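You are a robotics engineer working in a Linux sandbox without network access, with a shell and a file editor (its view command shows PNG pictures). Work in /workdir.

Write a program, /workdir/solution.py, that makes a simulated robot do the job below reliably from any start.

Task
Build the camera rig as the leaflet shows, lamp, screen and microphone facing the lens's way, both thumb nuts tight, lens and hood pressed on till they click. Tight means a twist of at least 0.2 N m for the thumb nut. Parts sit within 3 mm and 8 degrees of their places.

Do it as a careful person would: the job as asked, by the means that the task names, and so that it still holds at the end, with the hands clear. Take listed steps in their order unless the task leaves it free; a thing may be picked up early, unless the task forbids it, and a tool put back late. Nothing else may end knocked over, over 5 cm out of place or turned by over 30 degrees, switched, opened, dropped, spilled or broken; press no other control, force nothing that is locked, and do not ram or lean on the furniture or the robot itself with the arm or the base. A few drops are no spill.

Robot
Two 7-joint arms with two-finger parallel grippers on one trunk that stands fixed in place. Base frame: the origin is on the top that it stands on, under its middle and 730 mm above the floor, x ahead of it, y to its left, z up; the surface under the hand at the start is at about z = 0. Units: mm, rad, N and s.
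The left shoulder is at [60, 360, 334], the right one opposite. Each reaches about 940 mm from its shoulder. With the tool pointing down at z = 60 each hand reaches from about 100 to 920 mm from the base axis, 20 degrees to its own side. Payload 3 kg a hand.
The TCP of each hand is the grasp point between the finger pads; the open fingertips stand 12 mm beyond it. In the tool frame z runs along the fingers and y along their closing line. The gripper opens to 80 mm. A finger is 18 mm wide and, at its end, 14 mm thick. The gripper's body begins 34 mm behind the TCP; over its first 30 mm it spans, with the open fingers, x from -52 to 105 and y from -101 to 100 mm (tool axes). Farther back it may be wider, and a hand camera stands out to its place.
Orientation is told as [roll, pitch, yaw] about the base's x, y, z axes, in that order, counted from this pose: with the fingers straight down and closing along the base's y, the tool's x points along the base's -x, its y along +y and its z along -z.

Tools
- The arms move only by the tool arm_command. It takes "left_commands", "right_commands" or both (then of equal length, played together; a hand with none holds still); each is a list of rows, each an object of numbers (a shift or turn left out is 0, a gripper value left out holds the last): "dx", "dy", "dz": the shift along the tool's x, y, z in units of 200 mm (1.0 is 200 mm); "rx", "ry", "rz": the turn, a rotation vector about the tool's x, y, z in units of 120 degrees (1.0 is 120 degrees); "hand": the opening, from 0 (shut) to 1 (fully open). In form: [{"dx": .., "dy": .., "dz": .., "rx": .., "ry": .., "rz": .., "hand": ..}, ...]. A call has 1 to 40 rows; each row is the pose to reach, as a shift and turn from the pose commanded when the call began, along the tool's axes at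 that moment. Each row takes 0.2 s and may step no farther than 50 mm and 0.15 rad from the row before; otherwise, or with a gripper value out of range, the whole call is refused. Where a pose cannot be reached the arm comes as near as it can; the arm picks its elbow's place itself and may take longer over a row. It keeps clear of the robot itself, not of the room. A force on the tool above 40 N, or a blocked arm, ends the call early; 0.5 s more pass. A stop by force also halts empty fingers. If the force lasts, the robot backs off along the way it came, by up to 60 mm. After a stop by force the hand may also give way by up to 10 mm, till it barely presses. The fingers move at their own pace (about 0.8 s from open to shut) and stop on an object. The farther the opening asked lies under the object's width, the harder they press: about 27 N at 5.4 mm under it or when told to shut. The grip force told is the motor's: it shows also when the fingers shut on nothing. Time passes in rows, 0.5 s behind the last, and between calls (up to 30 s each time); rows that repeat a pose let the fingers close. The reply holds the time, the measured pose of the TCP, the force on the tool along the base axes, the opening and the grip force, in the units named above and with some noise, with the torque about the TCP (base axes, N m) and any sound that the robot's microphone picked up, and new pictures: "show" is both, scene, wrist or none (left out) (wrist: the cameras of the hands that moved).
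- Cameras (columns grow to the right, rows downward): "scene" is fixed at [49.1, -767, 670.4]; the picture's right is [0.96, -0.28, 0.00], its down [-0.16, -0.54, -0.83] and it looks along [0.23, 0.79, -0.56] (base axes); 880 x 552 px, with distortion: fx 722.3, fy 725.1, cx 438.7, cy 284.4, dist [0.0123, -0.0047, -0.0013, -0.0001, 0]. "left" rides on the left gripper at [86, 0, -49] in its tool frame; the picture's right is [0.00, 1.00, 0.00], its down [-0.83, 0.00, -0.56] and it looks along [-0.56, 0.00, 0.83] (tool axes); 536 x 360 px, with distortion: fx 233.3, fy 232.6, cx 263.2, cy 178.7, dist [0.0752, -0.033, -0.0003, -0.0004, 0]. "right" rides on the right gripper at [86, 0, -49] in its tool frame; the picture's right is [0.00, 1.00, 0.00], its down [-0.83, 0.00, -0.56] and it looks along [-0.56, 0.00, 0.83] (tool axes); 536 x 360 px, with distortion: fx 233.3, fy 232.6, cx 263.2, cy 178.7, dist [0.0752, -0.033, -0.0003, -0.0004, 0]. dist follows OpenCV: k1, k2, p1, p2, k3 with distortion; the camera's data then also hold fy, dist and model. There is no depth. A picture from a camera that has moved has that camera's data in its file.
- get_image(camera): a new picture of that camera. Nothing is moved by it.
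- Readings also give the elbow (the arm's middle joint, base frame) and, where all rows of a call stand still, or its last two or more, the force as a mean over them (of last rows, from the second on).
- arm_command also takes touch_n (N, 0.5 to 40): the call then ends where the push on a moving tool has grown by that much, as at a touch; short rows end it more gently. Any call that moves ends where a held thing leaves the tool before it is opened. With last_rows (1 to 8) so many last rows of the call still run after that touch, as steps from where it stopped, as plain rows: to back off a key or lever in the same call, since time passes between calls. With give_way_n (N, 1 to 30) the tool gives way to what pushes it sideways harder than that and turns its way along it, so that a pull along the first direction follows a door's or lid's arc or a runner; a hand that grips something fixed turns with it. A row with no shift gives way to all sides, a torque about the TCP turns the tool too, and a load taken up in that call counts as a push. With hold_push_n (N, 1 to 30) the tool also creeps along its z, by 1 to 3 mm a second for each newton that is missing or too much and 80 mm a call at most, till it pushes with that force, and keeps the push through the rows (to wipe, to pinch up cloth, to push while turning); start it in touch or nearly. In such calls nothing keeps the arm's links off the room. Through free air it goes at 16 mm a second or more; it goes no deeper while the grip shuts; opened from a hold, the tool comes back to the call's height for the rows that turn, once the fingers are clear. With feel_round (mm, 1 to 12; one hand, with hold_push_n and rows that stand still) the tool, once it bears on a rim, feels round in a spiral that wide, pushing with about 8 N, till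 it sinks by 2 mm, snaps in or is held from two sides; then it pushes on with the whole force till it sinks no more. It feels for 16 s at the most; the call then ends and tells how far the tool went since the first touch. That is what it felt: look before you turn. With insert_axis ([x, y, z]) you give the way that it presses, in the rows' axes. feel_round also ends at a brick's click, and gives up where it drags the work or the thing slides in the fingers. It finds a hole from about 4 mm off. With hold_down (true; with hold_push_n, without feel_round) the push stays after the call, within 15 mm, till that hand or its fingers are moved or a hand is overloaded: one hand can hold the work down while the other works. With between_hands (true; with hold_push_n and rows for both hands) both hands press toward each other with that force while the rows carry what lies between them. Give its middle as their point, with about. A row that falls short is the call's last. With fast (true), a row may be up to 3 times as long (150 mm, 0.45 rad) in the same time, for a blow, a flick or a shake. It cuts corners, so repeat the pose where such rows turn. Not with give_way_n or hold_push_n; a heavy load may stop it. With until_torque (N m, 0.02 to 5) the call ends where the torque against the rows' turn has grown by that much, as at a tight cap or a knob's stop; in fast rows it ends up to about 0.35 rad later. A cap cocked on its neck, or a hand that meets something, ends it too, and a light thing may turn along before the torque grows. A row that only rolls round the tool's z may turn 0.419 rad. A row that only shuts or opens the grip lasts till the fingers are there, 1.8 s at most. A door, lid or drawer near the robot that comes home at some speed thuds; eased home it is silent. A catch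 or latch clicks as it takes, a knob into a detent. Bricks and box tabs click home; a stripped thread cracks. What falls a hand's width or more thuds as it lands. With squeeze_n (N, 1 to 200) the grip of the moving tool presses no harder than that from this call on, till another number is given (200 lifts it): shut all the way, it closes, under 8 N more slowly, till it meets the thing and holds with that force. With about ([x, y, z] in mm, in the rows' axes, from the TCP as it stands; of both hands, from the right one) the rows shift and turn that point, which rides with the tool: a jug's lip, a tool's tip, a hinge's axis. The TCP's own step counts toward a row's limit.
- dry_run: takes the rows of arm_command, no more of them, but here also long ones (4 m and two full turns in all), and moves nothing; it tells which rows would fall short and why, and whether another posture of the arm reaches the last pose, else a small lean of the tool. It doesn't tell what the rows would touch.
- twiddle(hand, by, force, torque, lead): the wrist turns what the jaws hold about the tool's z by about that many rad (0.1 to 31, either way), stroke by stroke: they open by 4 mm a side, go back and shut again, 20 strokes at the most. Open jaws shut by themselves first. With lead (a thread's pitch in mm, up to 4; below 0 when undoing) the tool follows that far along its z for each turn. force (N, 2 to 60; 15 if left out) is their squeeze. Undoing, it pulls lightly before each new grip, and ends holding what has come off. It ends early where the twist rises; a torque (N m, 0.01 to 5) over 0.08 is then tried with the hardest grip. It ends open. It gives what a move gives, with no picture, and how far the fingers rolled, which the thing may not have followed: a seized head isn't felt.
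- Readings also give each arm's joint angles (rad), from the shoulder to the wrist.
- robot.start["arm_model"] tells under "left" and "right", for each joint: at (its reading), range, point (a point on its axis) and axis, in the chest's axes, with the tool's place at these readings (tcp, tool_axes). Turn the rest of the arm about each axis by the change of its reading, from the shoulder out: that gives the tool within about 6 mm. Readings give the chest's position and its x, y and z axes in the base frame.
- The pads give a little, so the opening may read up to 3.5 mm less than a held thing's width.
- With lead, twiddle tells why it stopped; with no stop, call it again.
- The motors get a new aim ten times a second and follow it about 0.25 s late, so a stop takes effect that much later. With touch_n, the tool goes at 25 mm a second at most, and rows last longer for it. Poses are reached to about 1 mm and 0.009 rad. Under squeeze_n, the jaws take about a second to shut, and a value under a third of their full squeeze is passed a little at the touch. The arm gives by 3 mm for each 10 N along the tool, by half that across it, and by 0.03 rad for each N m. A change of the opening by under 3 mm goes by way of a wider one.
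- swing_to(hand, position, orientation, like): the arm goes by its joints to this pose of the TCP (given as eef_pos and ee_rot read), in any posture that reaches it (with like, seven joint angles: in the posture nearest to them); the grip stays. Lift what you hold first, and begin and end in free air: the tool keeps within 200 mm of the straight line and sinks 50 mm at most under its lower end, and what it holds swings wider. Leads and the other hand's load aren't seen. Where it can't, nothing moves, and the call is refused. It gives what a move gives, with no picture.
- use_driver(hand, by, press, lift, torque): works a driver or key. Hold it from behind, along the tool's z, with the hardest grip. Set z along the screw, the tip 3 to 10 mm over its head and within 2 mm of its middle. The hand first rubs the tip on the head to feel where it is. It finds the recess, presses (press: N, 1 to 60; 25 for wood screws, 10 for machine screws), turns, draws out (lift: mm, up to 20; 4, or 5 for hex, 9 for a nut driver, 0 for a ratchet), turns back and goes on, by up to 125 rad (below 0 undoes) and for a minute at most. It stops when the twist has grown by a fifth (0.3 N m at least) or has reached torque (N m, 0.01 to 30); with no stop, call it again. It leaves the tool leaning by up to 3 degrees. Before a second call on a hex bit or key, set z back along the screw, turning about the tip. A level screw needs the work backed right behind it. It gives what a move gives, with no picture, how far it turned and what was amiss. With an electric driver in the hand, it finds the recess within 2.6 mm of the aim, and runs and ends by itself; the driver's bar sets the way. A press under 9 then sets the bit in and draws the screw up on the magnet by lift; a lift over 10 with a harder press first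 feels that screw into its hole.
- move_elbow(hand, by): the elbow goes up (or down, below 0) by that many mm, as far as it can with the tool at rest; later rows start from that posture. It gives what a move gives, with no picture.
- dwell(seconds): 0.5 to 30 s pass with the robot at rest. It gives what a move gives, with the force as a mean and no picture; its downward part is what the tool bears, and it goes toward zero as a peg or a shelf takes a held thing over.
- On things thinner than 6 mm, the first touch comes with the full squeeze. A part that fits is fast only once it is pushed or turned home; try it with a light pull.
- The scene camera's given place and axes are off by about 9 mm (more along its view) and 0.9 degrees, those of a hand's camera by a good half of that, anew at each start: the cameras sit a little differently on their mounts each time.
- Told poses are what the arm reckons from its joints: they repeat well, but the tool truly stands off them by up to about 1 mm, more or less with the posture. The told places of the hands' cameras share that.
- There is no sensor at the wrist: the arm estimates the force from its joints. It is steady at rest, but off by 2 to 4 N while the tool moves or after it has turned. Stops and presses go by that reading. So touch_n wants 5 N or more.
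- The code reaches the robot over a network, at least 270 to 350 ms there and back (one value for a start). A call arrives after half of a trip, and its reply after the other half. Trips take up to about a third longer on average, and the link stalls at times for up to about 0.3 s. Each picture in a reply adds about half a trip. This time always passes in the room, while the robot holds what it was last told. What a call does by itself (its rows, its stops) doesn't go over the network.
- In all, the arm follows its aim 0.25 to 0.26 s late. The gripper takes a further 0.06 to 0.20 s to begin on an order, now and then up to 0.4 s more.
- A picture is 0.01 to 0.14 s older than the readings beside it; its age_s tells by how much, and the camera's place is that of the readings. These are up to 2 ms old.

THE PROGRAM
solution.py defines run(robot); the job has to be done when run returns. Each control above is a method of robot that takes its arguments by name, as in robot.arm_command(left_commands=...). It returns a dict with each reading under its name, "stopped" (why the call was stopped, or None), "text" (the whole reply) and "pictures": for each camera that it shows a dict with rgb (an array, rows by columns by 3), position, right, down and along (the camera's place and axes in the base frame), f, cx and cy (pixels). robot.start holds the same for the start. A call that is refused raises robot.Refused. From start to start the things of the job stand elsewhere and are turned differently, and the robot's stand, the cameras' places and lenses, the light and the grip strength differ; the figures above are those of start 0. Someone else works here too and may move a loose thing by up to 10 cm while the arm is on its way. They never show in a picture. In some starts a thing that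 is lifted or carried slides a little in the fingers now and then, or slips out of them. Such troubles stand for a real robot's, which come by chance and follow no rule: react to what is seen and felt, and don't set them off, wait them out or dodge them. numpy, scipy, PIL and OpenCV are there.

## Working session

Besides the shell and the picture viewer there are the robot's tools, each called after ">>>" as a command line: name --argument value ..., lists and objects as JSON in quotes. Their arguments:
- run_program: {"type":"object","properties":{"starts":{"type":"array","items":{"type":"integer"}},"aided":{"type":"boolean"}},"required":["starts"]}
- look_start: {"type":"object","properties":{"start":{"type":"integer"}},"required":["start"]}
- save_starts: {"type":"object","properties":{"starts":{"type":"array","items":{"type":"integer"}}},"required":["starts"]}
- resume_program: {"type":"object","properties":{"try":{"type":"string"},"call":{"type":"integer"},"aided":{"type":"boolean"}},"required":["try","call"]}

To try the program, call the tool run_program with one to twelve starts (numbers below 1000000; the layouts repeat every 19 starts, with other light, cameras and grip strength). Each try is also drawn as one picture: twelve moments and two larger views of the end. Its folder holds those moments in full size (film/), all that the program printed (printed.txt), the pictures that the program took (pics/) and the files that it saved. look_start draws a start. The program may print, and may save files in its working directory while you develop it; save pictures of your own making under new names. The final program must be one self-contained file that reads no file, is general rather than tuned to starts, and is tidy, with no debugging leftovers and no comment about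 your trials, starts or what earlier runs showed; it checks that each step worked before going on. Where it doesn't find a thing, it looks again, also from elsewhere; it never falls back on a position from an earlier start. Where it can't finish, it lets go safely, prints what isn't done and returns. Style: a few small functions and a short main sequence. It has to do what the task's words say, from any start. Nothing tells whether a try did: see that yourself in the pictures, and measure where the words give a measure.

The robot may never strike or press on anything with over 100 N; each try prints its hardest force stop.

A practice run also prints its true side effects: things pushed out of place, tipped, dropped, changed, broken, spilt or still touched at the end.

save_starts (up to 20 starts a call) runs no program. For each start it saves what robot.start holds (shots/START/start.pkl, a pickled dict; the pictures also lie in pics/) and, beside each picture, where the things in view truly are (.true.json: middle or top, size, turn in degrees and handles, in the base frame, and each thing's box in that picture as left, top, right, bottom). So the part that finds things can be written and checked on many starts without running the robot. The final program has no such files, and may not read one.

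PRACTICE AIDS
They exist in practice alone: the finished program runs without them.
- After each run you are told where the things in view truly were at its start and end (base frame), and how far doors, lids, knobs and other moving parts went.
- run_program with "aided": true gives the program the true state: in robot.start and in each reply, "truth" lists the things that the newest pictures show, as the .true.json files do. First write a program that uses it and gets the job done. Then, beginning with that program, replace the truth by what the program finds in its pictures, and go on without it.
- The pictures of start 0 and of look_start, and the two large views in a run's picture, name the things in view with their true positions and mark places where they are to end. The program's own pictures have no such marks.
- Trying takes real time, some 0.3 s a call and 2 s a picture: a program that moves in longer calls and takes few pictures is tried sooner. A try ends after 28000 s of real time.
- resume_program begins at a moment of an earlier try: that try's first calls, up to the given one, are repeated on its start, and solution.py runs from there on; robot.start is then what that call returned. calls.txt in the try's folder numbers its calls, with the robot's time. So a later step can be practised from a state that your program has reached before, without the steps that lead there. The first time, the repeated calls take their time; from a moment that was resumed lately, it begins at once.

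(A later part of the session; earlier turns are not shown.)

```bash
cd /workdir; wc -l dev/[a-m]_*.py; ls runs | tail -12
```

```text
    81 dev/a_geometry.py
   133 dev/b_shapes.py
   105 dev/c_arm.py
   215 dev/d_motion.py
   303 dev/e_vision.py
    57 dev/f_parts.py
    73 dev/g_survey.py
   167 dev/h_find.py
   179 dev/i_bench.py
   212 dev/j_plan.py
   351 dev/k_hands.py
   194 dev/l_steps.py
    89 dev/m_main.py
  2159 total
021_start30
022_start30
023_start30
024_start15
025_start23
025_start25
025_start26
025_start27
025_start31
025_start38
025_start43
025_start47
```

```bash
cd /workdir; cat dev/a_geometry.py dev/b_shapes.py dev/c_arm.py
```

```text
import copy
import itertools

from harness import log, snapshot, save, begin  # dev
import cv2
import numpy as np
from scipy import ndimage
from scipy.optimize import least_squares
from scipy.spatial import cKDTree
from scipy.spatial.transform import Rotation

# ---------------------------------------------------------------- poses (4 x 4, mm)

X, Y, Z = np.eye(3)
RNG = np.random.default_rng(0)


class Trouble(Exception):
    """Something went wrong; another try may do better."""


class Stuck(Trouble):
    """No way to go on is seen."""


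def frame(p=(0, 0, 0), R=np.eye(3)):
    T = np.eye(4)
    T[:3, :3], T[:3, 3] = R, p
    return T


def shift(x=0.0, y=0.0, z=0.0):
    return frame((x, y, z))


def turn(axis, degrees):
    return frame(R=Rotation.from_rotvec(np.radians(degrees) * axis).as_matrix())


def nudge(v):
    """Pose from a shift (mm) and a rotation vector (degrees)."""
    return frame(v[:3], Rotation.from_rotvec(np.radians(v[3:])).as_matrix())


def inv(T):
    return np.linalg.inv(T)


def apply(T, points):
    return points @ np.swapaxes(T[..., :3, :3], -1, -2) + (T[:3, 3] if T.ndim == 2 else T[..., None, :3, 3])


def moved(T, offset):
    T = T.copy()
    T[..., :3, 3] += offset
    return T


def unit(v):
    return v / np.maximum(np.linalg.norm(v, axis=-1, keepdims=True), 1e-9)


def gap(A, B):
    """Shift (mm) and rotation vector (degrees) from A to B in A's axes."""
    D = inv(A) @ B
    return np.r_[D[:3, 3], np.degrees(Rotation.from_matrix(D[:3, :3]).as_rotvec())]


def heading(T):
    return np.degrees(np.arctan2(T[1, 0], T[0, 0]))


def span(lo, hi, step):
    return np.linspace(lo, hi, int(np.ceil(abs(hi - lo) / step)) + 1)


def grid(*axes):
    return np.stack(np.meshgrid(*axes, indexing='ij'), -1).reshape(-1, len(axes))


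TOOL_DOWN = turn(Y, 180)
from a_geometry import *
# ---------------------------------------------------------------- shapes made of blocks and cylinders

# Colours as seen beside the grey table, which counts as (1, 1, 1).
PALETTE = dict(table=(.92, .92, .92), black=(.35, .35, .37), hole=(.15, .15, .16), slate=(.47, .48, .52), steel=(1.25, 1.25, 1.28),
               white=(1.38, 1.37, 1.35), beige=(1.25, 1.19, 1.05), wood=(1.0, .82, .61), gold=(1.2, 1.0, .5), amber=(1.45, .88, .32),
               red=(.98, .36, .32), brown=(.67, .5, .43), green=(.45, .84, .58), blue=(.43, .6, .96), screen=(.44, .5, .63),
               glass=(.07, .09, .2), leds=(1.3, 1.2, 1.0), vents=(.8, .8, .82), open=(.6, .6, .6))
COLOURS = np.array(list(PALETTE.values()), np.float32)
UNSURE = [list(PALETTE).index(name) for name in ('steel', 'open')]
EDGE_STEP = 2.0


class Solid:
    """A block (narrower at the top by taper) or an upright cylinder, with softened edges."""

    def __init__(self, place, half, colour, soft, taper=0.0, is_round=False):
        self.place, self.half, self.soft, self.taper, self.is_round = place, np.array(half, float), soft, taper, is_round
        self.colour = list(PALETTE).index(colour)
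        slope = taper / (2 * half[2])
        self.normals = unit(np.array([X + slope * Z, -X + slope * Z, Y + slope * Z, -Y + slope * Z, Z, -Z]))
        self.depths = (self.normals * (np.array([X, -X, Y, -Y, Z, -Z]) * self.corner(np.array([1, 1, 0])) + [0, 0, 1] * np.array([[0]] * 4 + [[1], [-1]]) * half[2])).sum(1)
        rim = self.ring(half[0], 8) if is_round else grid((-1, 1), (-1, 1), (0,))
        self.hull = apply(place, self.corner(np.vstack([rim + Z, rim - Z])))

    def placed(self, pose):
        other = copy.copy(self)
        other.place, other.hull = pose @ self.place, apply(pose, self.hull)
        return other

    def corner(self, signs):
        """Points given by shares (-1 to 1) of the half sizes."""
        return signs * (self.half - self.taper * (signs[..., 2:] + 1) / 2 * [1, 1, 0])

    def ring(self, radius, step):
        angle = np.linspace(0, 2 * np.pi, max(12, int(2 * np.pi * radius / step)), endpoint=False)
        return np.c_[np.cos(angle), np.sin(angle), 0 * angle]

    def edges(self):
        """Rows of: centre of the softened edge, tangent, the two face normals, radius, side (of a cylinder's outline)."""
        rows = []

        def add(points, tangent, a, b, radius, side=0):
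            one = np.ones((len(points), 1))
            core = points - (not side) * radius * (a + b) / (1 + (one * a * b).sum(1, keepdims=True))
            R = self.place[:3, :3].T
            rows.append(np.c_[apply(self.place, core), one * tangent @ R, one * a @ R, one * b @ R, one * radius, one * side])

        def shares(length):
            count = int(max(length - 2 * self.soft - 1, 0) / EDGE_STEP + 0.5)
            return ((np.arange(count) + 0.5) / max(count, 1) * 2 - 1)[:, None] * (1 - (2 * self.soft + 1) / length)

        if self.is_round:
            out = self.ring(self.half[0], EDGE_STEP)
            for sign in (1, -1):
                add(out * self.half[0] + sign * self.half[2] * Z, np.cross(Z, out), out, sign * Z, self.soft)
                add(shares(2 * self.half[2]) * self.half[2] * Z, Z, X, Y, self.half[0], sign)
        else:
            faces = np.array([X, -X, Y, -Y, Z, -Z])
            for i, j in itertools.combinations(range(6), 2):
                along = np.abs(np.cross(faces[i], faces[j]))
                if along.any():
                    points = self.corner(faces[i] + faces[j] + shares(2 * self.half @ along) * along)
                    add(points, unit(np.cross(self.normals[i], self.normals[j])), self.normals[i], self.normals[j], self.soft)
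        return np.vstack(rows)

    def skin(self, step):
        """Rows of: surface point, normal, colour."""
        if self.is_round:
            radius, _, height = self.half
            out = self.ring(radius, step)
            sheets = [(out * radius + z * Z, out) for z in span(-height, height, step)]
            sheets += [(self.ring(r, step) * r + sign * height * Z, sign * Z) for r in span(0.5, radius - 0.5, step) for sign in (1, -1)]
        else:
            sheets = [(self.corner(grid(*[span(-1, 1, step / self.half[k]) if k != i // 2 else [1 - 2 * (i % 2)] for k in range(3)])), normal)
                      for i, normal in enumerate(self.normals)]
        return np.vstack([np.c_[apply(self.place, p), np.broadcast_to(n, p.shape) @ self.place[:3, :3].T, np.full(len(p), self.colour)]
                          for p, n in sheets])

    def depth(self, points):
        """About how far the points are outside (below 0: inside)."""
        p = apply(inv(self.place), points)
        flat = (p @ self.normals.T - self.depths).max(-1)
        return np.maximum(flat, np.hypot(p[..., 0], p[..., 1]) - self.half[0]) if self.is_round else flat


def block(x, y, z, colour, soft=0.3, taper=0.0):
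    """A block from its extents, each (low, high) or a half width."""
    lo, hi = np.array([(-e, e) if np.isscalar(e) else e for e in (x, y, z)], float).T
    return Solid(shift(*(lo + hi) / 2), (hi - lo) / 2, colour, soft, taper)


def cylinder(radius, z, colour, soft=0.2, at=np.eye(4)):
    return Solid(at @ shift(z=sum(z) / 2), (radius, radius, (z[1] - z[0]) / 2), colour, soft, is_round=True)


class Shape:
    """A rigid thing: its solids, their edges and points on its surface."""

    def __init__(self, *solids, step=3.0):
        self.solids = solids
        self.edges = np.vstack([s.edges() for s in solids])
        self.main_edges = np.vstack([s.edges() for s in solids if s.half.min() > 1 or s is solids[0]])
        self.local = np.array([inv(s.place) for s in solids])
        self.normals, self.depths = np.array([s.normals for s in solids]), np.array([s.depths for s in solids])
        self.radii = np.array([s.half[0] if s.is_round else 1e4 for s in solids])
        self.colours = np.array([s.colour for s in solids])
        skin = np.vstack([s.skin(step) for s in solids])
        self.skin = skin[self.depth(skin[:, :3] + 0.05 * skin[:, 3:6]) > 0]
        self.points = self.skin[:, :3]
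        self.centre = (self.points.min(0) + self.points.max(0)) / 2
        self.radius = np.linalg.norm(self.points - self.centre, axis=1).max()

    def depth(self, points):
        return np.min([s.depth(points) for s in self.solids], 0)

    def cast(self, origin, rays):
        """Where rays (origin + t * ray) first meet the shape: t (or infinity), the colour and the normal."""
        o = self.local[:, :3, :3] @ origin + self.local[:, :3, 3]
        d = rays @ self.local[:, :3, :3].transpose(0, 2, 1)
        rate = self.normals @ d.transpose(0, 2, 1) + 1e-12
        t = (self.depths - (self.normals @ o[..., None])[..., 0])[..., None] / rate
        entries = np.where(rate < 0, t, -np.inf)
        a, b = d[..., 0] ** 2 + d[..., 1] ** 2 + 1e-12, d[..., 0] * o[:, None, 0] + d[..., 1] * o[:, None, 1]
        square = b * b - a * (o[:, 0] ** 2 + o[:, 1] ** 2 - self.radii ** 2)[:, None]
        root = np.sqrt(np.abs(square))
        wall = (-b - root) / a
        enter, leave = np.maximum(entries.max(1), wall), np.minimum(np.where(rate > 0, t, np.inf).min(1), (root - b) / a)
        enter[(square < 0) | (enter > leave) | (enter < 0)] = np.inf
        k, n = enter.argmin(0), np.arange(len(rays))
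        normal = np.where((enter[k, n] == wall[k, n])[:, None], unit((o[k] + wall[k, n, None] * d[k, n]) * [1, 1, 0]),
                          self.normals[k, entries[k, :, n].argmax(1)])
        return enter[k, n], self.colours[k], (normal[:, None] @ self.local[k, :3, :3])[:, 0]
from a_geometry import *
# ---------------------------------------------------------------- the arm's shape and kinematics


def balls(xs, ys, zs, radius):
    centres = grid(np.atleast_1d(xs), np.atleast_1d(ys), np.atleast_1d(zs))
    return np.c_[centres, np.full(len(centres), radius)]


def carried(spheres, pose):
    return np.c_[apply(pose, spheres[:, :3]), spheres[:, 3]]


HAND_BALLS = np.vstack([
    balls((-10, 10), span(-94, 94, 10), -42, 8.5), balls(0, span(-84, 84, 14), (-56, -74), 20),
    balls(0, span(-82, 82, 16), -96, 24), balls(0, 0, (-95, -110), 36), balls(0, 0, (-135, -165), 50),
    balls(0, (-50, -72, -92), -118, 14), balls(45, 45, -135, 32),
    balls(-41, (-7, 7), (-53, -63, -73), 13.5), balls(92, 0, -63, 22),
    *[balls(x, 0, -92 + 0.44 * (x - 30), 8) for x in span(30, 80, 8)]])
# A rough cover with the berth that the robot keeps between its hand and itself.
WIDE_HAND = np.vstack([balls(0, span(-82, 82, 41), -62, 42), balls(0, (-24, 24), -6, 32), balls((-38, 92), 0, -63, 36), balls(12, 12, -135, 62)])
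FINGER_BALLS = np.vstack([
    balls((-6, 0, 6), (3.5, 10.5), (8.5, 3, -3), 3.7), balls((-5, 0, 5), 13, -10, 5),
    balls((-5, 5), 16, -17, 6.5), balls((-4, 4), 19, (-25, -32), 8)])


def hand_balls(opening):
    """Spheres (x, y, z, radius) that cover the gripper, in the tool frame."""
    finger = FINGER_BALLS + [0, opening / 2, 0, 0]
    return np.vstack([HAND_BALLS, finger, finger * [1, -1, 1, 1]])


class Chain:
    """Forward and inverse kinematics of one arm, for many postures at once."""

    def __init__(self, start, side):
        model = start['arm_model'][side]
        chest = frame(start['chest position'], np.array(start['chest axes']).T)
        self.at, self.limits = np.array(model['at']), np.array(model['range'])
        self.points = apply(chest, np.array(model['point']))
        self.axes = unit(np.array(model['axis']) @ chest[:3, :3].T)
        self.tool = chest @ frame(model['tcp'], Rotation.from_matrix(np.array(model['tool_axes']).T).as_matrix())
        self.cross = np.array([np.cross(np.eye(3), axis) for axis in self.axes])

    def forward(self, q):
        """Tool poses, joint places and joint axes."""
        R, t, places, axes = np.eye(3)[None].repeat(len(q), 0), np.zeros((len(q), 3)), [], []
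        for point, axis, K, angle in zip(self.points, self.axes, self.cross, (q - self.at).T[..., None, None]):
            places.append(R @ point + t)
            axes.append(R @ axis)
            R = R @ (np.eye(3) + np.sin(angle) * K + (1 - np.cos(angle)) * (K @ K))
            t = places[-1] - R @ point
        T = np.eye(4)[None].repeat(len(q), 0)
        T[:, :3, :3], T[:, :3, 3] = R, t
        return T @ self.tool, np.stack(places, 1), np.stack(axes, 1)

    def slack(self, q):
        return np.minimum(q - self.limits[:, 0], self.limits[:, 1] - q).min(-1)

    def solve(self, goals, q, rounds=12, relax=0.0):
        """Postures near q for the goals, and whether they reach; relax draws them off the joint limits."""
        middle, half = self.limits.mean(1), np.ptp(self.limits, axis=1) / 2
        for left in range(rounds, -1, -1):
            T, places, axes = self.forward(q)
            twist = Rotation.from_matrix(goals[..., :3, :3] @ T[:, :3, :3].transpose(0, 2, 1)).as_rotvec()
            error = np.c_[(goals[..., :3, 3] - T[:, :3, 3]) / 300, twist]
            if not left:
                return q, np.linalg.norm(error, axis=1) < 0.003
            Jt = np.concatenate([np.cross(axes, T[:, None, :3, 3] - places) / 300, axes], 2)
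            J = Jt.transpose(0, 2, 1)
            u = (q - middle) / half
            pull = -relax * (left > 3) * (u ** 7 + [0, 0, 0.4, 0, 0.1, 0, 0] * u)
            rest = error[..., None] - J @ pull[..., None]
            step = (Jt @ np.linalg.solve(J @ Jt + 1e-3 * np.eye(6), rest))[..., 0] + pull
            step /= np.maximum(1, np.abs(step).max(1) / 0.5)[:, None]
            q = np.clip(q + step, self.limits[:, 0] + 0.03, self.limits[:, 1] - 0.03)

    def seeds(self, goals):
        """Elbow-up postures that face the goals: three elbow leans and two wrist turns for each."""
        out = goals[:, :3, 3] - 150 * goals[:, :3, 2] - self.points[0]
        bearing, sign = np.arctan2(out[:, 1], out[:, 0]), self.axes[0, 2]
        yaw = np.arctan2(-goals[:, 0, 1], goals[:, 1, 1])
        roll = (sign * (bearing - yaw) + 0.785 + np.pi) % (2 * np.pi) - np.pi - 0.785
        rolls = (np.clip(roll, -3.4, 1.8), np.clip(roll - 2 * np.pi * np.sign(roll + 0.785), -3.4, 1.8))
        one = np.ones(len(goals))
        return np.stack([np.stack([sign * bearing - lean, -0.2 * one, lean * one, 2.3 * one, 0 * one, one, r], 1)
                         for lean in (0, -0.8, 0.8) for r in rolls], 1)

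    def link_balls(self, q):
        """Tool poses and spheres that cover the shoulder, upper arm, forearm and wrist."""
        T, P, A = self.forward(q)
        along = unit(P[:, 5] - P[:, 3])
        down = T[:, :3, 2]
        wrist = P[:, 6] - 107 * down
        spheres = [(P[:, 1] + s * A[:, 1], 66) for s in (-74, 0, 74)]
        spheres += [(P[:, 1] + s * (P[:, 2] - P[:, 1]), 68) for s in (0.3, 0.55, 0.8)]
        spheres += [(P[:, 3] + s * A[:, 3], 66) for s in (-55, 0, 55)]
        spheres += [(P[:, 5] - s * np.sign((along * A[:, 4]).sum(1))[:, None] * A[:, 4], 66) for s in (300, 235, 170)]
        spheres += [(P[:, 5] - s * along + t * A[:, 5], 60) for s in (0, 85) for t in (-65, 0, 65)]
        spheres += [(wrist, 56), (wrist - 40 * down, 52)]
        return T, np.stack([np.c_[c, np.full(len(q), r)] for c, r in spheres], 1)

    def trunk_balls(self):
        x, y, _ = self.points[0]
        return np.vstack([balls(x, y, (25, 70), 80), balls(x, y, (120, 160, 200), 66), balls(x, y, 260, 90), balls((x - 90, x - 45), (y - 40, y + 40), 25, 66)])
```

```bash
cd /workdir; cat dev/d_motion.py dev/f_parts.py dev/g_survey.py
```

```text
from c_arm import *
# ---------------------------------------------------------------- obstacles and moving

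CAMERA_MOUNT = frame((86, 0, -49), Rotation.from_matrix(np.array([[0, 1, 0], [-0.8274, 0, -0.5617], [-0.5617, 0, 0.8274]]).T).as_matrix())
FAR = 30.0


class Mount:
    """Where a hand camera sits in its tool's frame."""
    local = seat = CAMERA_MOUNT


class Obstacles:
    """Surface points of things, flat bounds (normal, offset) and spheres of the robot."""

    def __init__(self, points, bounds, spheres):
        self.tree, self.bounds, self.spheres = cKDTree(points, leafsize=32, balanced_tree=False), bounds, spheres

    def room(self, centres, radii):
        """Least gap (FAR at most) between each set of spheres and the things and bounds."""
        gaps = (centres @ self.bounds[:, :3].T - self.bounds[:, 3]).min(-1) - radii
        for pick in (radii < 10, (radii >= 10) & (radii < 40), radii >= 40):
            if pick.any():
                found = self.tree.query(centres[:, pick], distance_upper_bound=radii[pick].max() + FAR)[0]
                gaps[:, pick] = np.minimum(gaps[:, pick], found - radii[pick])
        return np.minimum(gaps.min(1), FAR)

    def hand_room(self, poses, shape):
        return self.room(apply(poses, shape[:, :3]), shape[:, 3])

    def arm_rooms(self, chain, q, shape):
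        """Gaps of the hand and of the links from the things, and of the arm from the rest of the robot, with some extra berth."""
        T, links = chain.link_balls(q)
        gaps = [self.hand_room(T, shape), self.room(links[:, 3:, :3], links[0, 3:, 3]) - 12]
        rough = np.concatenate([links, np.c_[apply(T, WIDE_HAND[:, :3]), np.tile(WIDE_HAND[:, 3:], (len(q), 1, 1))]], 1)
        for own, others, berth in ((rough[:, 3:], self.spheres[None], 22), (rough[:, 12:], chain.trunk_balls()[None], 8), (rough[:, 12:], links[:, :4], -20)):
            apart = np.linalg.norm(own[:, :, None, :3] - others[:, None, :, :3], axis=-1) - own[:, :, None, 3] - others[:, None, :, 3]
            gaps.append(apart.min((1, 2)) - berth)
        return np.stack(gaps, 1)

    def arm_room(self, chain, q, shape):
        return self.arm_rooms(chain, q, shape).min(1)


def between(A, B, step, degrees):
    """Poses along the straight way from A (left out) to B."""
    v = gap(A, B)
    n = int(np.ceil(max(np.linalg.norm(v[:3]) / step, np.linalg.norm(v[3:]) / degrees, 1e-6)))
    return [A @ nudge(v * i / n) for i in range(1, n + 1)]


def find_path(chain, start, goal, clear):
    """Postures that lead from start to goal by straight joint moves, all passing clear(); None if there are none."""
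    def free(a, b):
        steps = span(0, 1, 0.03 / max(np.abs(b - a).max(), 0.03))
        return all(clear(a + s[:, None] * (b - a)).all() for s in (steps[::4], steps))

    def shortened(way):
        k = next(k for k in range(len(way) - 1, 0, -1) if k == 1 or free(way[0], way[k]))
        return [way[k]] + (shortened(way[k:]) if k + 1 < len(way) else [])

    if free(start, goal):
        return [goal]
    trees = [[start]], [[goal]]
    for k in range(500):
        near, far = trees[k % 2], trees[1 - k % 2]
        way, rise = (near[0], 70 * (1 + k // 2) * Z) if k < 8 else (near[RNG.integers(len(near))], RNG.normal(50 * Z, 60))
        q = chain.solve(moved(chain.forward(way[-1][None])[0], rise), way[-1][None], 6)[0][0]
        if k >= 8 and k % 4 > 1:
            q = np.clip(q + 0.3 * (far[RNG.integers(len(far))][-1] - q) + RNG.normal(0, 0.2, 7), *(chain.limits + [0.1, -0.1]).T)
        if chain.slack(q) > 0.05 and clear(q[None])[0] and free(way[-1], q):
            near.append(way + [q])
            for other in sorted(far, key=lambda other: np.abs(other[-1] - q).max() - chain.forward(other[-1][None])[0][0, 2, 3] / 200)[:3]:
                if free(q, other[-1]):
                    return shortened((near[-1] + other[::-1])[::1 - 2 * (k % 2)])
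    return None


class Arm:
    """One arm with its gripper and camera."""

    def __init__(self, robot, side):
        self.robot, self.side, self.chain = robot, side, Chain(robot.start, side)
        self.mount, self.outward = Mount(), 1 if side == 'left' else -1
        self.held, self.hold, self.grip, self.load = None, None, None, np.zeros((0, 4))
        self.way_back, self.shunned, self.short = [], [], False
        self.read(robot.start)
        self.aim = self.pose

    def read(self, reply):
        self.reply = reply
        value = lambda name: np.array(reply[f'{self.side}_{name}'], float)
        self.pose = frame(value('eef_pos'), Rotation.from_euler('xyz', value('ee_rot')).as_matrix()) @ TOOL_DOWN
        self.q, self.force, self.torque = value('joint angles'), value('force'), value('wrist_torque')
        self.opening = float(value('opening'))
        return reply

    def is_empty(self):
        """Whether the fingers have shut on nothing, since what they held has slipped out."""
        return self.opening < 0.3 * self.hold.width

    def shape(self):
        return np.vstack([hand_balls(self.opening), self.load])

    def spheres(self, snug=False):
        """Cover of the whole arm: wide for the other one to avoid, or snug to mask it in pictures."""
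        hand = hand_balls(self.opening) + [0, 0, 0, 1.5] if snug else np.vstack([WIDE_HAND, self.load[::10] + [0, 0, 0, 10]])
        return np.vstack([self.chain.trunk_balls(), self.chain.link_balls(self.q[None])[1][0], carried(hand, self.pose)])

    def follow(self, poses, opening=None, **options):
        """Plays the poses as rows of one call."""
        rows = []
        for T in poses:
            v = gap(self.aim, T) / [200, 200, 200, 120, 120, 120]
            rows.append(dict(zip(('dx', 'dy', 'dz', 'rx', 'ry', 'rz'), v.tolist())))
            if opening is not None:
                rows[-1]['hand'] = float(np.clip(opening / 80, 0, 1))
        reply = self.read(self.robot.arm_command(**{self.side + '_commands': rows}, **options))
        self.short = 'out of reach' in reply['text']
        log('SHORT') if self.short else None  # dev
        self.aim = self.pose if reply['stopped'] or self.short else poses[-1]
        return reply

    def move(self, *goals, step=30, **options):
        """Goes straight from goal to goal."""
        poses = [pose for a, b in zip((self.aim, *goals), goals) for pose in between(a, b, step, 7)]
        for i in range(0, len(poses), 36):
            reply = self.follow(poses[i:i + 36], **options)
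            if reply['stopped'] or self.short:
                break
        return reply

    def gets_to(self, *goals, **options):
        """Whether a move gets there. A touch counts when it is felt twice, since the force reading jumps as the joints start."""
        stopped = self.move(*goals, **options)['stopped']
        if stopped and 'touch_n' in options:
            stopped = self.move(goals[-1], **options)['stopped']
        return not stopped and np.abs(gap(self.pose, goals[-1])).max() < 4

    def reach(self, *goals, **options):
        if not self.gets_to(*goals, **options):
            raise Trouble(f'the {self.side} hand cannot get to its place')

    def roll(self, angle, step, **options):
        """Turns the tool about its z by so many rad."""
        return self.follow([self.aim @ turn(Z, np.degrees(a)) for a in span(0, angle, step)[1:]] or [self.aim], **options)

    def ease_to(self, goal):
        """A small correction, which stops at a touch."""
        if np.abs(gap(self.aim, goal)).max() > 30:
            raise Trouble(f'the {self.side} hand is far from its place')
        self.reach(goal, step=4, touch_n=9)

    def back_out(self):
        way, self.way_back = self.way_back, []
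        if way and not self.gets_to(*way, step=20) and self.short:
            for goal in way:
                self.swing(self.chain.solve(goal[None], self.q[None], 12, 0.1)[0][0])

    def twiddle(self, **options):
        reply = self.read(self.robot.twiddle(hand=self.side, **options))
        self.aim = self.pose
        return reply

    def set_opening(self, opening):
        return self.follow([self.aim], opening)

    def swing(self, end):
        """Makes a straight joint move, in pieces so short that the arm has no cause to take a way of its own, as it would to keep a load level."""
        start, shares = self.q, span(0, 1, 0.1)[:, None]
        T = self.chain.forward(start + shares * (end - start))[0]
        chord = T[0] + shares[..., None] * (T[-1] - T[0])
        tipped = np.linalg.norm(unit(chord[:, 2, :3]) - T[:, 2, :3], axis=1).max() if self.held else 0
        if tipped > 0.07 or np.linalg.norm(T - chord, axis=1)[:, 3].max() > 120 or T[:, 2, 3].min() < chord[:, 2, 3].min() - 30:
            self.swing((start + end) / 2)
            return self.swing(end)
        angles = Rotation.from_matrix((T[-1] @ TOOL_DOWN)[:3, :3]).as_euler('xyz')
        try:
            stopped = self.read(self.robot.swing_to(hand=self.side, position=T[-1, :3, 3].tolist(), orientation=angles.tolist(), like=end.tolist()))['stopped']
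            self.aim = self.pose if stopped else T[-1]
        except self.robot.Refused:
            stopped = self.move(*T[1:])['stopped']
        elbows = self.chain.forward(np.array([self.q, end]))[1][:, 3]
        if stopped or np.abs(gap(self.pose, T[-1])).max() > 4 or np.linalg.norm(elbows[0] - elbows[1]) > 60:
            raise Trouble(f'the {self.side} arm does not get through')

    def postures(self, goals, obstacles, shape, margin):
        """For each goal the best clear posture and its cost (infinite where there is none)."""
        seeds = np.concatenate([self.chain.seeds(goals), np.tile(self.q, (len(goals), 1, 1))], 1)
        q, ok = self.chain.solve(np.repeat(goals, seeds.shape[1], 0), seeds.reshape(-1, 7), 18, 0.5)
        slack, room = self.chain.slack(q), np.full(len(q), -np.inf)
        ok &= slack > 0.06
        if ok.any():
            room[ok] = obstacles.arm_room(self.chain, q[ok], shape)
        cost = 0.25 * np.abs(q - self.q).max(1) + 3 * np.maximum(0, 0.5 - slack) + 0.3 * np.abs(q[:, 2]) + np.maximum(0, 0.9 - q[:, 3])
        cost = np.where(room > margin, cost + np.maximum(0, 6 - room) / 10, np.inf).reshape(len(goals), -1)
        best = cost.argmin(1)
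        return q.reshape(len(goals), -1, 7)[np.arange(len(goals)), best], cost.min(1)

    def travel(self, q, obstacles):
        """Goes to a posture on a clear way; False if there is none."""
        shape = self.shape()
        if obstacles.hand_room(self.pose[None], shape)[0] < -1:
            self.move(self.aim @ shift(z=-45), step=5, touch_n=15)
        ends = np.array([self.q, q])
        tight = obstacles.arm_rooms(self.chain, ends, shape) - 1.5

        def clear(margin):
            least = lambda qs: np.minimum(margin, (tight + 3 * margin * np.abs(qs[:, None] - ends).max(2)[..., None]).min(1))
            return lambda qs: (obstacles.arm_rooms(self.chain, qs, shape) > least(qs)).all(1)

        path = find_path(self.chain, self.q, q, clear(14)) or find_path(self.chain, self.q, q, clear(6))
        for waypoint in path or ():
            self.swing(waypoint)
        return path is not None
from e_vision import *
# ---------------------------------------------------------------- the parts: origin under the middle, front towards -y

FORWARD = turn(X, 90)


def peg(x, y, z, colour, at=(0, 0)):
    sides = (at[0] - x, at[0] + x), (at[1] - y, at[1] + y)
    return block(*sides, (z[0], z[1] - 1.5), colour, 0), block(*sides, (z[1] - 1.5, z[1]), colour, 0, 1)


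def disc(radius, z, colour, at=np.eye(4)):
    return cylinder(radius, (z - 0.1, z + 0.05), colour, 0, at)


def patch(x, y, z, colour):
    return block(x, y, (z - 0.1, z + 0.05), colour, 0)


SHAPES = {
    'baseplate': Shape(
        block(100, 60, (0, 14), 'slate', 1.5), *peg(17.5, 5.7, (14, 22), 'steel', (0, -25)),
        *[cylinder(4, (14, 119), 'steel', 0.8, shift(x, -25)) for x in (-76, 76)],
        *[block((-79.8, -10.2), y, (14, 26), 'black', 0) for y in ((15.2, 19.6), (52.4, 56.8))],
        *[block(x, (19.6, 52.4), (14, 26), 'black', 0) for x in ((-79.8, -75.4), (-14.6, -10.2))],
        block((46, 64), (29, 47), (14, 125), 'steel', 1), *peg(6, 4.5, (125, 137), 'steel', (55, 38))),
    'power bank': Shape(block(30, 16, (0, 40), 'beige', 1)),
    'release plate': Shape(block(35, 20, (0, 12), 'red', 1), block(15.8, 4.8, (12, 21), 'steel', 0.5)),
    'camera': Shape(
        block(55, 23, (0, 64.3), 'black', 3), block(18, 20.7, (64.3, 78.3), 'black', 0, 4.8),
        cylinder(24.5, (23, 30), 'steel', 0, shift(z=33.2) @ FORWARD), disc(19.1, 30, 'black', shift(z=33.2) @ FORWARD),
        patch((-49.25, -30.75), 15.25, 64.3, 'hole'), patch((38.7, 41.3), 12.3, 64.3, 'hole'),
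        *[patch(x, 14.7, 64.3, 'blue') for x in ((35.8, 38.3), (41.7, 44.2))]),
    'memory card': Shape(block(1.1, 12, (0, 32), 'blue', 0.2), step=2),
    'battery': Shape(block(9, 15, (0, 42), 'green', 1)),
    'side grip': Shape(cylinder(13.9, (0, 91), 'brown', 0), disc(4.25, 91, 'hole')),
    'bridge bar': Shape(block(92, 18, (0, 8), 'steel', 0.5), *[disc(4.5, 8, 'hole', shift(x)) for x in (-76, 76)],
                        *peg(6, 4.5, (8, 20), 'black', (-24, 0)), *peg(4.5, 6, (8, 20), 'blue', (34, 0))),
    'thumb nut': Shape(cylinder(13.5, (4, 14), 'gold', 0), cylinder(7.5, (0, 4), 'gold', 0), disc(4.1, 14, 'hole')),
    'lens': Shape(cylinder(18.7, (0, 7), 'steel', 0), cylinder(24, (7, 44), 'black', 0), cylinder(24.1, (38, 40.5), 'blue', 0),
                  cylinder(21, (44, 52.2), 'black', 0.5), disc(17, 52.2, 'glass')),
    'hood': Shape(cylinder(25.3, (0, 8), 'black', 0), cylinder(26.8, (8, 22), 'black', 0), disc(23.2, 22, 'open')),
    'shock mount': Shape(block(10, 12, (0, 22), 'blue', 2), *peg(4.5, 6, (22, 34), 'black')),
    'lamp': Shape(block(28, 11, (0, 52), 'white', 1), block(22, (-11.05, -10.9), (8, 48), 'leds', 0),
                  *[block(x, (-17.3, -11), (0, 40), 'white') for x in ((-28, -23), (23, 28))]),
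    'microphone': Shape(
        block(8.6, 8.8, (0, 18), 'black', 0.5), cylinder(9.5, (-35, 13), 'steel', 1, shift(z=25.5) @ FORWARD),
        cylinder(8.2, (13, 43), 'steel', 1.5, shift(z=25.5) @ FORWARD),
        *[cylinder(8.3, (y, y + 1.4), 'vents', 0, shift(z=25.5) @ FORWARD) for y in span(18, 38.8, 4.2)], step=2),
    'filter': Shape(block(25, 1.5, (0, 58), 'amber', 0.2)),
    'windscreen': Shape(cylinder(14.8, (0, 39), 'red', 9), cylinder(14.7, (0, 16), 'red', 0)),
    'monitor': Shape(block(42, 10, (0, 62), 'black', 2), block(38.5, (-10.05, -9.9), (14, 58), 'screen', 0),
                     block(26, (9.9, 10.05), (26.8, 53.2), 'vents', 0)),
}
HOLDERS = {'memory card': block(15, 20, (-5, 11), 'wood', 0.5), 'filter': block(32, 15, (-5, 12), 'wood', 0.5)}
ONE_WAY = ('baseplate', 'camera', 'bridge bar', 'lamp', 'microphone', 'monitor')
LOOKALIKES = {'shock mount': (0, 90), **dict.fromkeys(ONE_WAY, (0, 180))}
from e_vision import *
# ---------------------------------------------------------------- calibrating the hand cameras


def match_features(views):
    """Pairs of rays to the same spot: the two views' numbers and the two rays (cameras' frames)."""
    sift = cv2.SIFT_create(900, contrastThreshold=0.02, enable_precise_upscale=True)
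    found = []
    for view in views:
        grey = np.clip(150 * view.image.mean(2), 0, 255).astype(np.uint8)
        spots, marks = sift.detectAndCompute(grey, cv2.erode(view.mask.astype(np.uint8), np.ones((11, 11))))
        found.append((view.rays(np.array([s.pt for s in spots]).reshape(-1, 2)), marks))
    rows = [np.r_[i, j, found[i][0][a.queryIdx], found[j][0][a.trainIdx]]
            for i, j in itertools.combinations(range(len(views)), 2)
            if np.linalg.norm(views[i].camera[:3, 3] - views[j].camera[:3, 3]) > 60 and min(len(found[i][0]), len(found[j][0])) > 2
            for a, b in cv2.BFMatcher().knnMatch(found[i][1], found[j][1], k=2) if a.distance < 0.72 * b.distance]
    rows = np.array(rows)
    return rows[:, 0].astype(int), rows[:, 1].astype(int), rows[:, 2:5], rows[:, 5:]


def calibrate(arms, views):
    """Sets the camera mounts so that rays to the same spots meet. Returns those spots."""
    i, j, first, second = match_features(views)

    def rays(x):
        for arm, v in zip(arms, x.reshape(-1, 6)):
            arm.mount.local = CAMERA_MOUNT @ nudge(v)
        T = np.array([view.camera for view in views])
        return T[i, :3, 3], T[j, :3, 3], unit((T[i, :3, :3] @ first[..., None])[..., 0]), unit((T[j, :3, :3] @ second[..., None])[..., 0])

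    def misses(x):
        p, q, a, b = rays(x)
        apart = (np.cross(a, b) * (p - q)).sum(1) / np.hypot(*np.linalg.norm(np.cross([a, b], p - q), axis=2))
        return np.r_[apart * views[0].focal[0], 0.2 * x / np.tile([5, 5, 5, 0.5, 0.5, 0.5], len(arms))]

    x = np.zeros(6 * len(arms))
    for scale in (3, 1, 0.4):
        x = least_squares(misses, x, loss='cauchy', f_scale=scale, x_scale=np.tile([5, 5, 5, 0.5, 0.5, 0.5], len(arms))).x
    good = np.abs(misses(x)[:len(i)]) < 0.7
    p, q, a, b = rays(x)
    normal = np.cross(a, b)
    depth = (np.cross(q - p, b) * normal).sum(1) / (normal ** 2).sum(1)
    return (p + depth[:, None] * a)[good & (depth > 50) & (np.linalg.norm(normal, axis=1) > 0.14)]


LEAFLET = Shape(block((0, 1), 210, (0, 297), 'white', 0), step=6)
CHEEKS = np.array([(148 * up + (1 - up) * back, side, 257 * up) for back, side, up in grid(span(0, 195, 6), (-210, 210), span(0, 1, 0.025))])


def find_leaflets(spots, views):
    """The leaflets, largest patch of print first: sheets that lean back by 30 degrees."""
    spots, found = spots[(spots[:, 2] > 20) & (spots[:, 2] < 260) & (spots[:, 0] > 300)], []
    while len(spots) > 25 and len(found) < 2:
        best = np.zeros(len(spots), bool)
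        for yaw in span(-25, 25, 0.5):
            lean = turn(Z, yaw) @ turn(Y, 30)
            local = spots @ lean[:3, :3]
            depth = np.argmax(np.convolve(np.bincount(np.clip(local[:, 0], 0, 900).astype(int)), np.ones(5), 'same')) + 0.5
            flat = np.abs(local[:, 0] - depth) < 3
            side = np.sort(local[flat, 1])
            runs = np.split(side, np.flatnonzero(np.diff(side) > 70) + 1)
            run = max(runs, key=len)
            if len(run) > best.sum():
                left, right = run[-1] + 14, run[0] - 14
                middle = (left + right) / 2 if left - right > 380 else left - 210 if abs(left) < abs(right) else right + 210
                best, pose = flat & np.isin(local[:, 1], run), turn(Z, yaw) @ shift(depth / np.cos(np.radians(30)), middle) @ turn(Y, 30)
        if best.sum() < 25:
            break
        found.append(Thing('leaflet', LEAFLET, pose))
        hunt(on_table(found[-1]), found[-1:], views, found, (0, 30, 0, 0, 0, 0), 50)
        fit([on_table(found[-1], (1, 20, 0, 0, 0, 1))], views, found, (4, 2))
        spots = spots[np.abs(apply(inv(pose), spots)[:, 1]) > 240]
    return found
```

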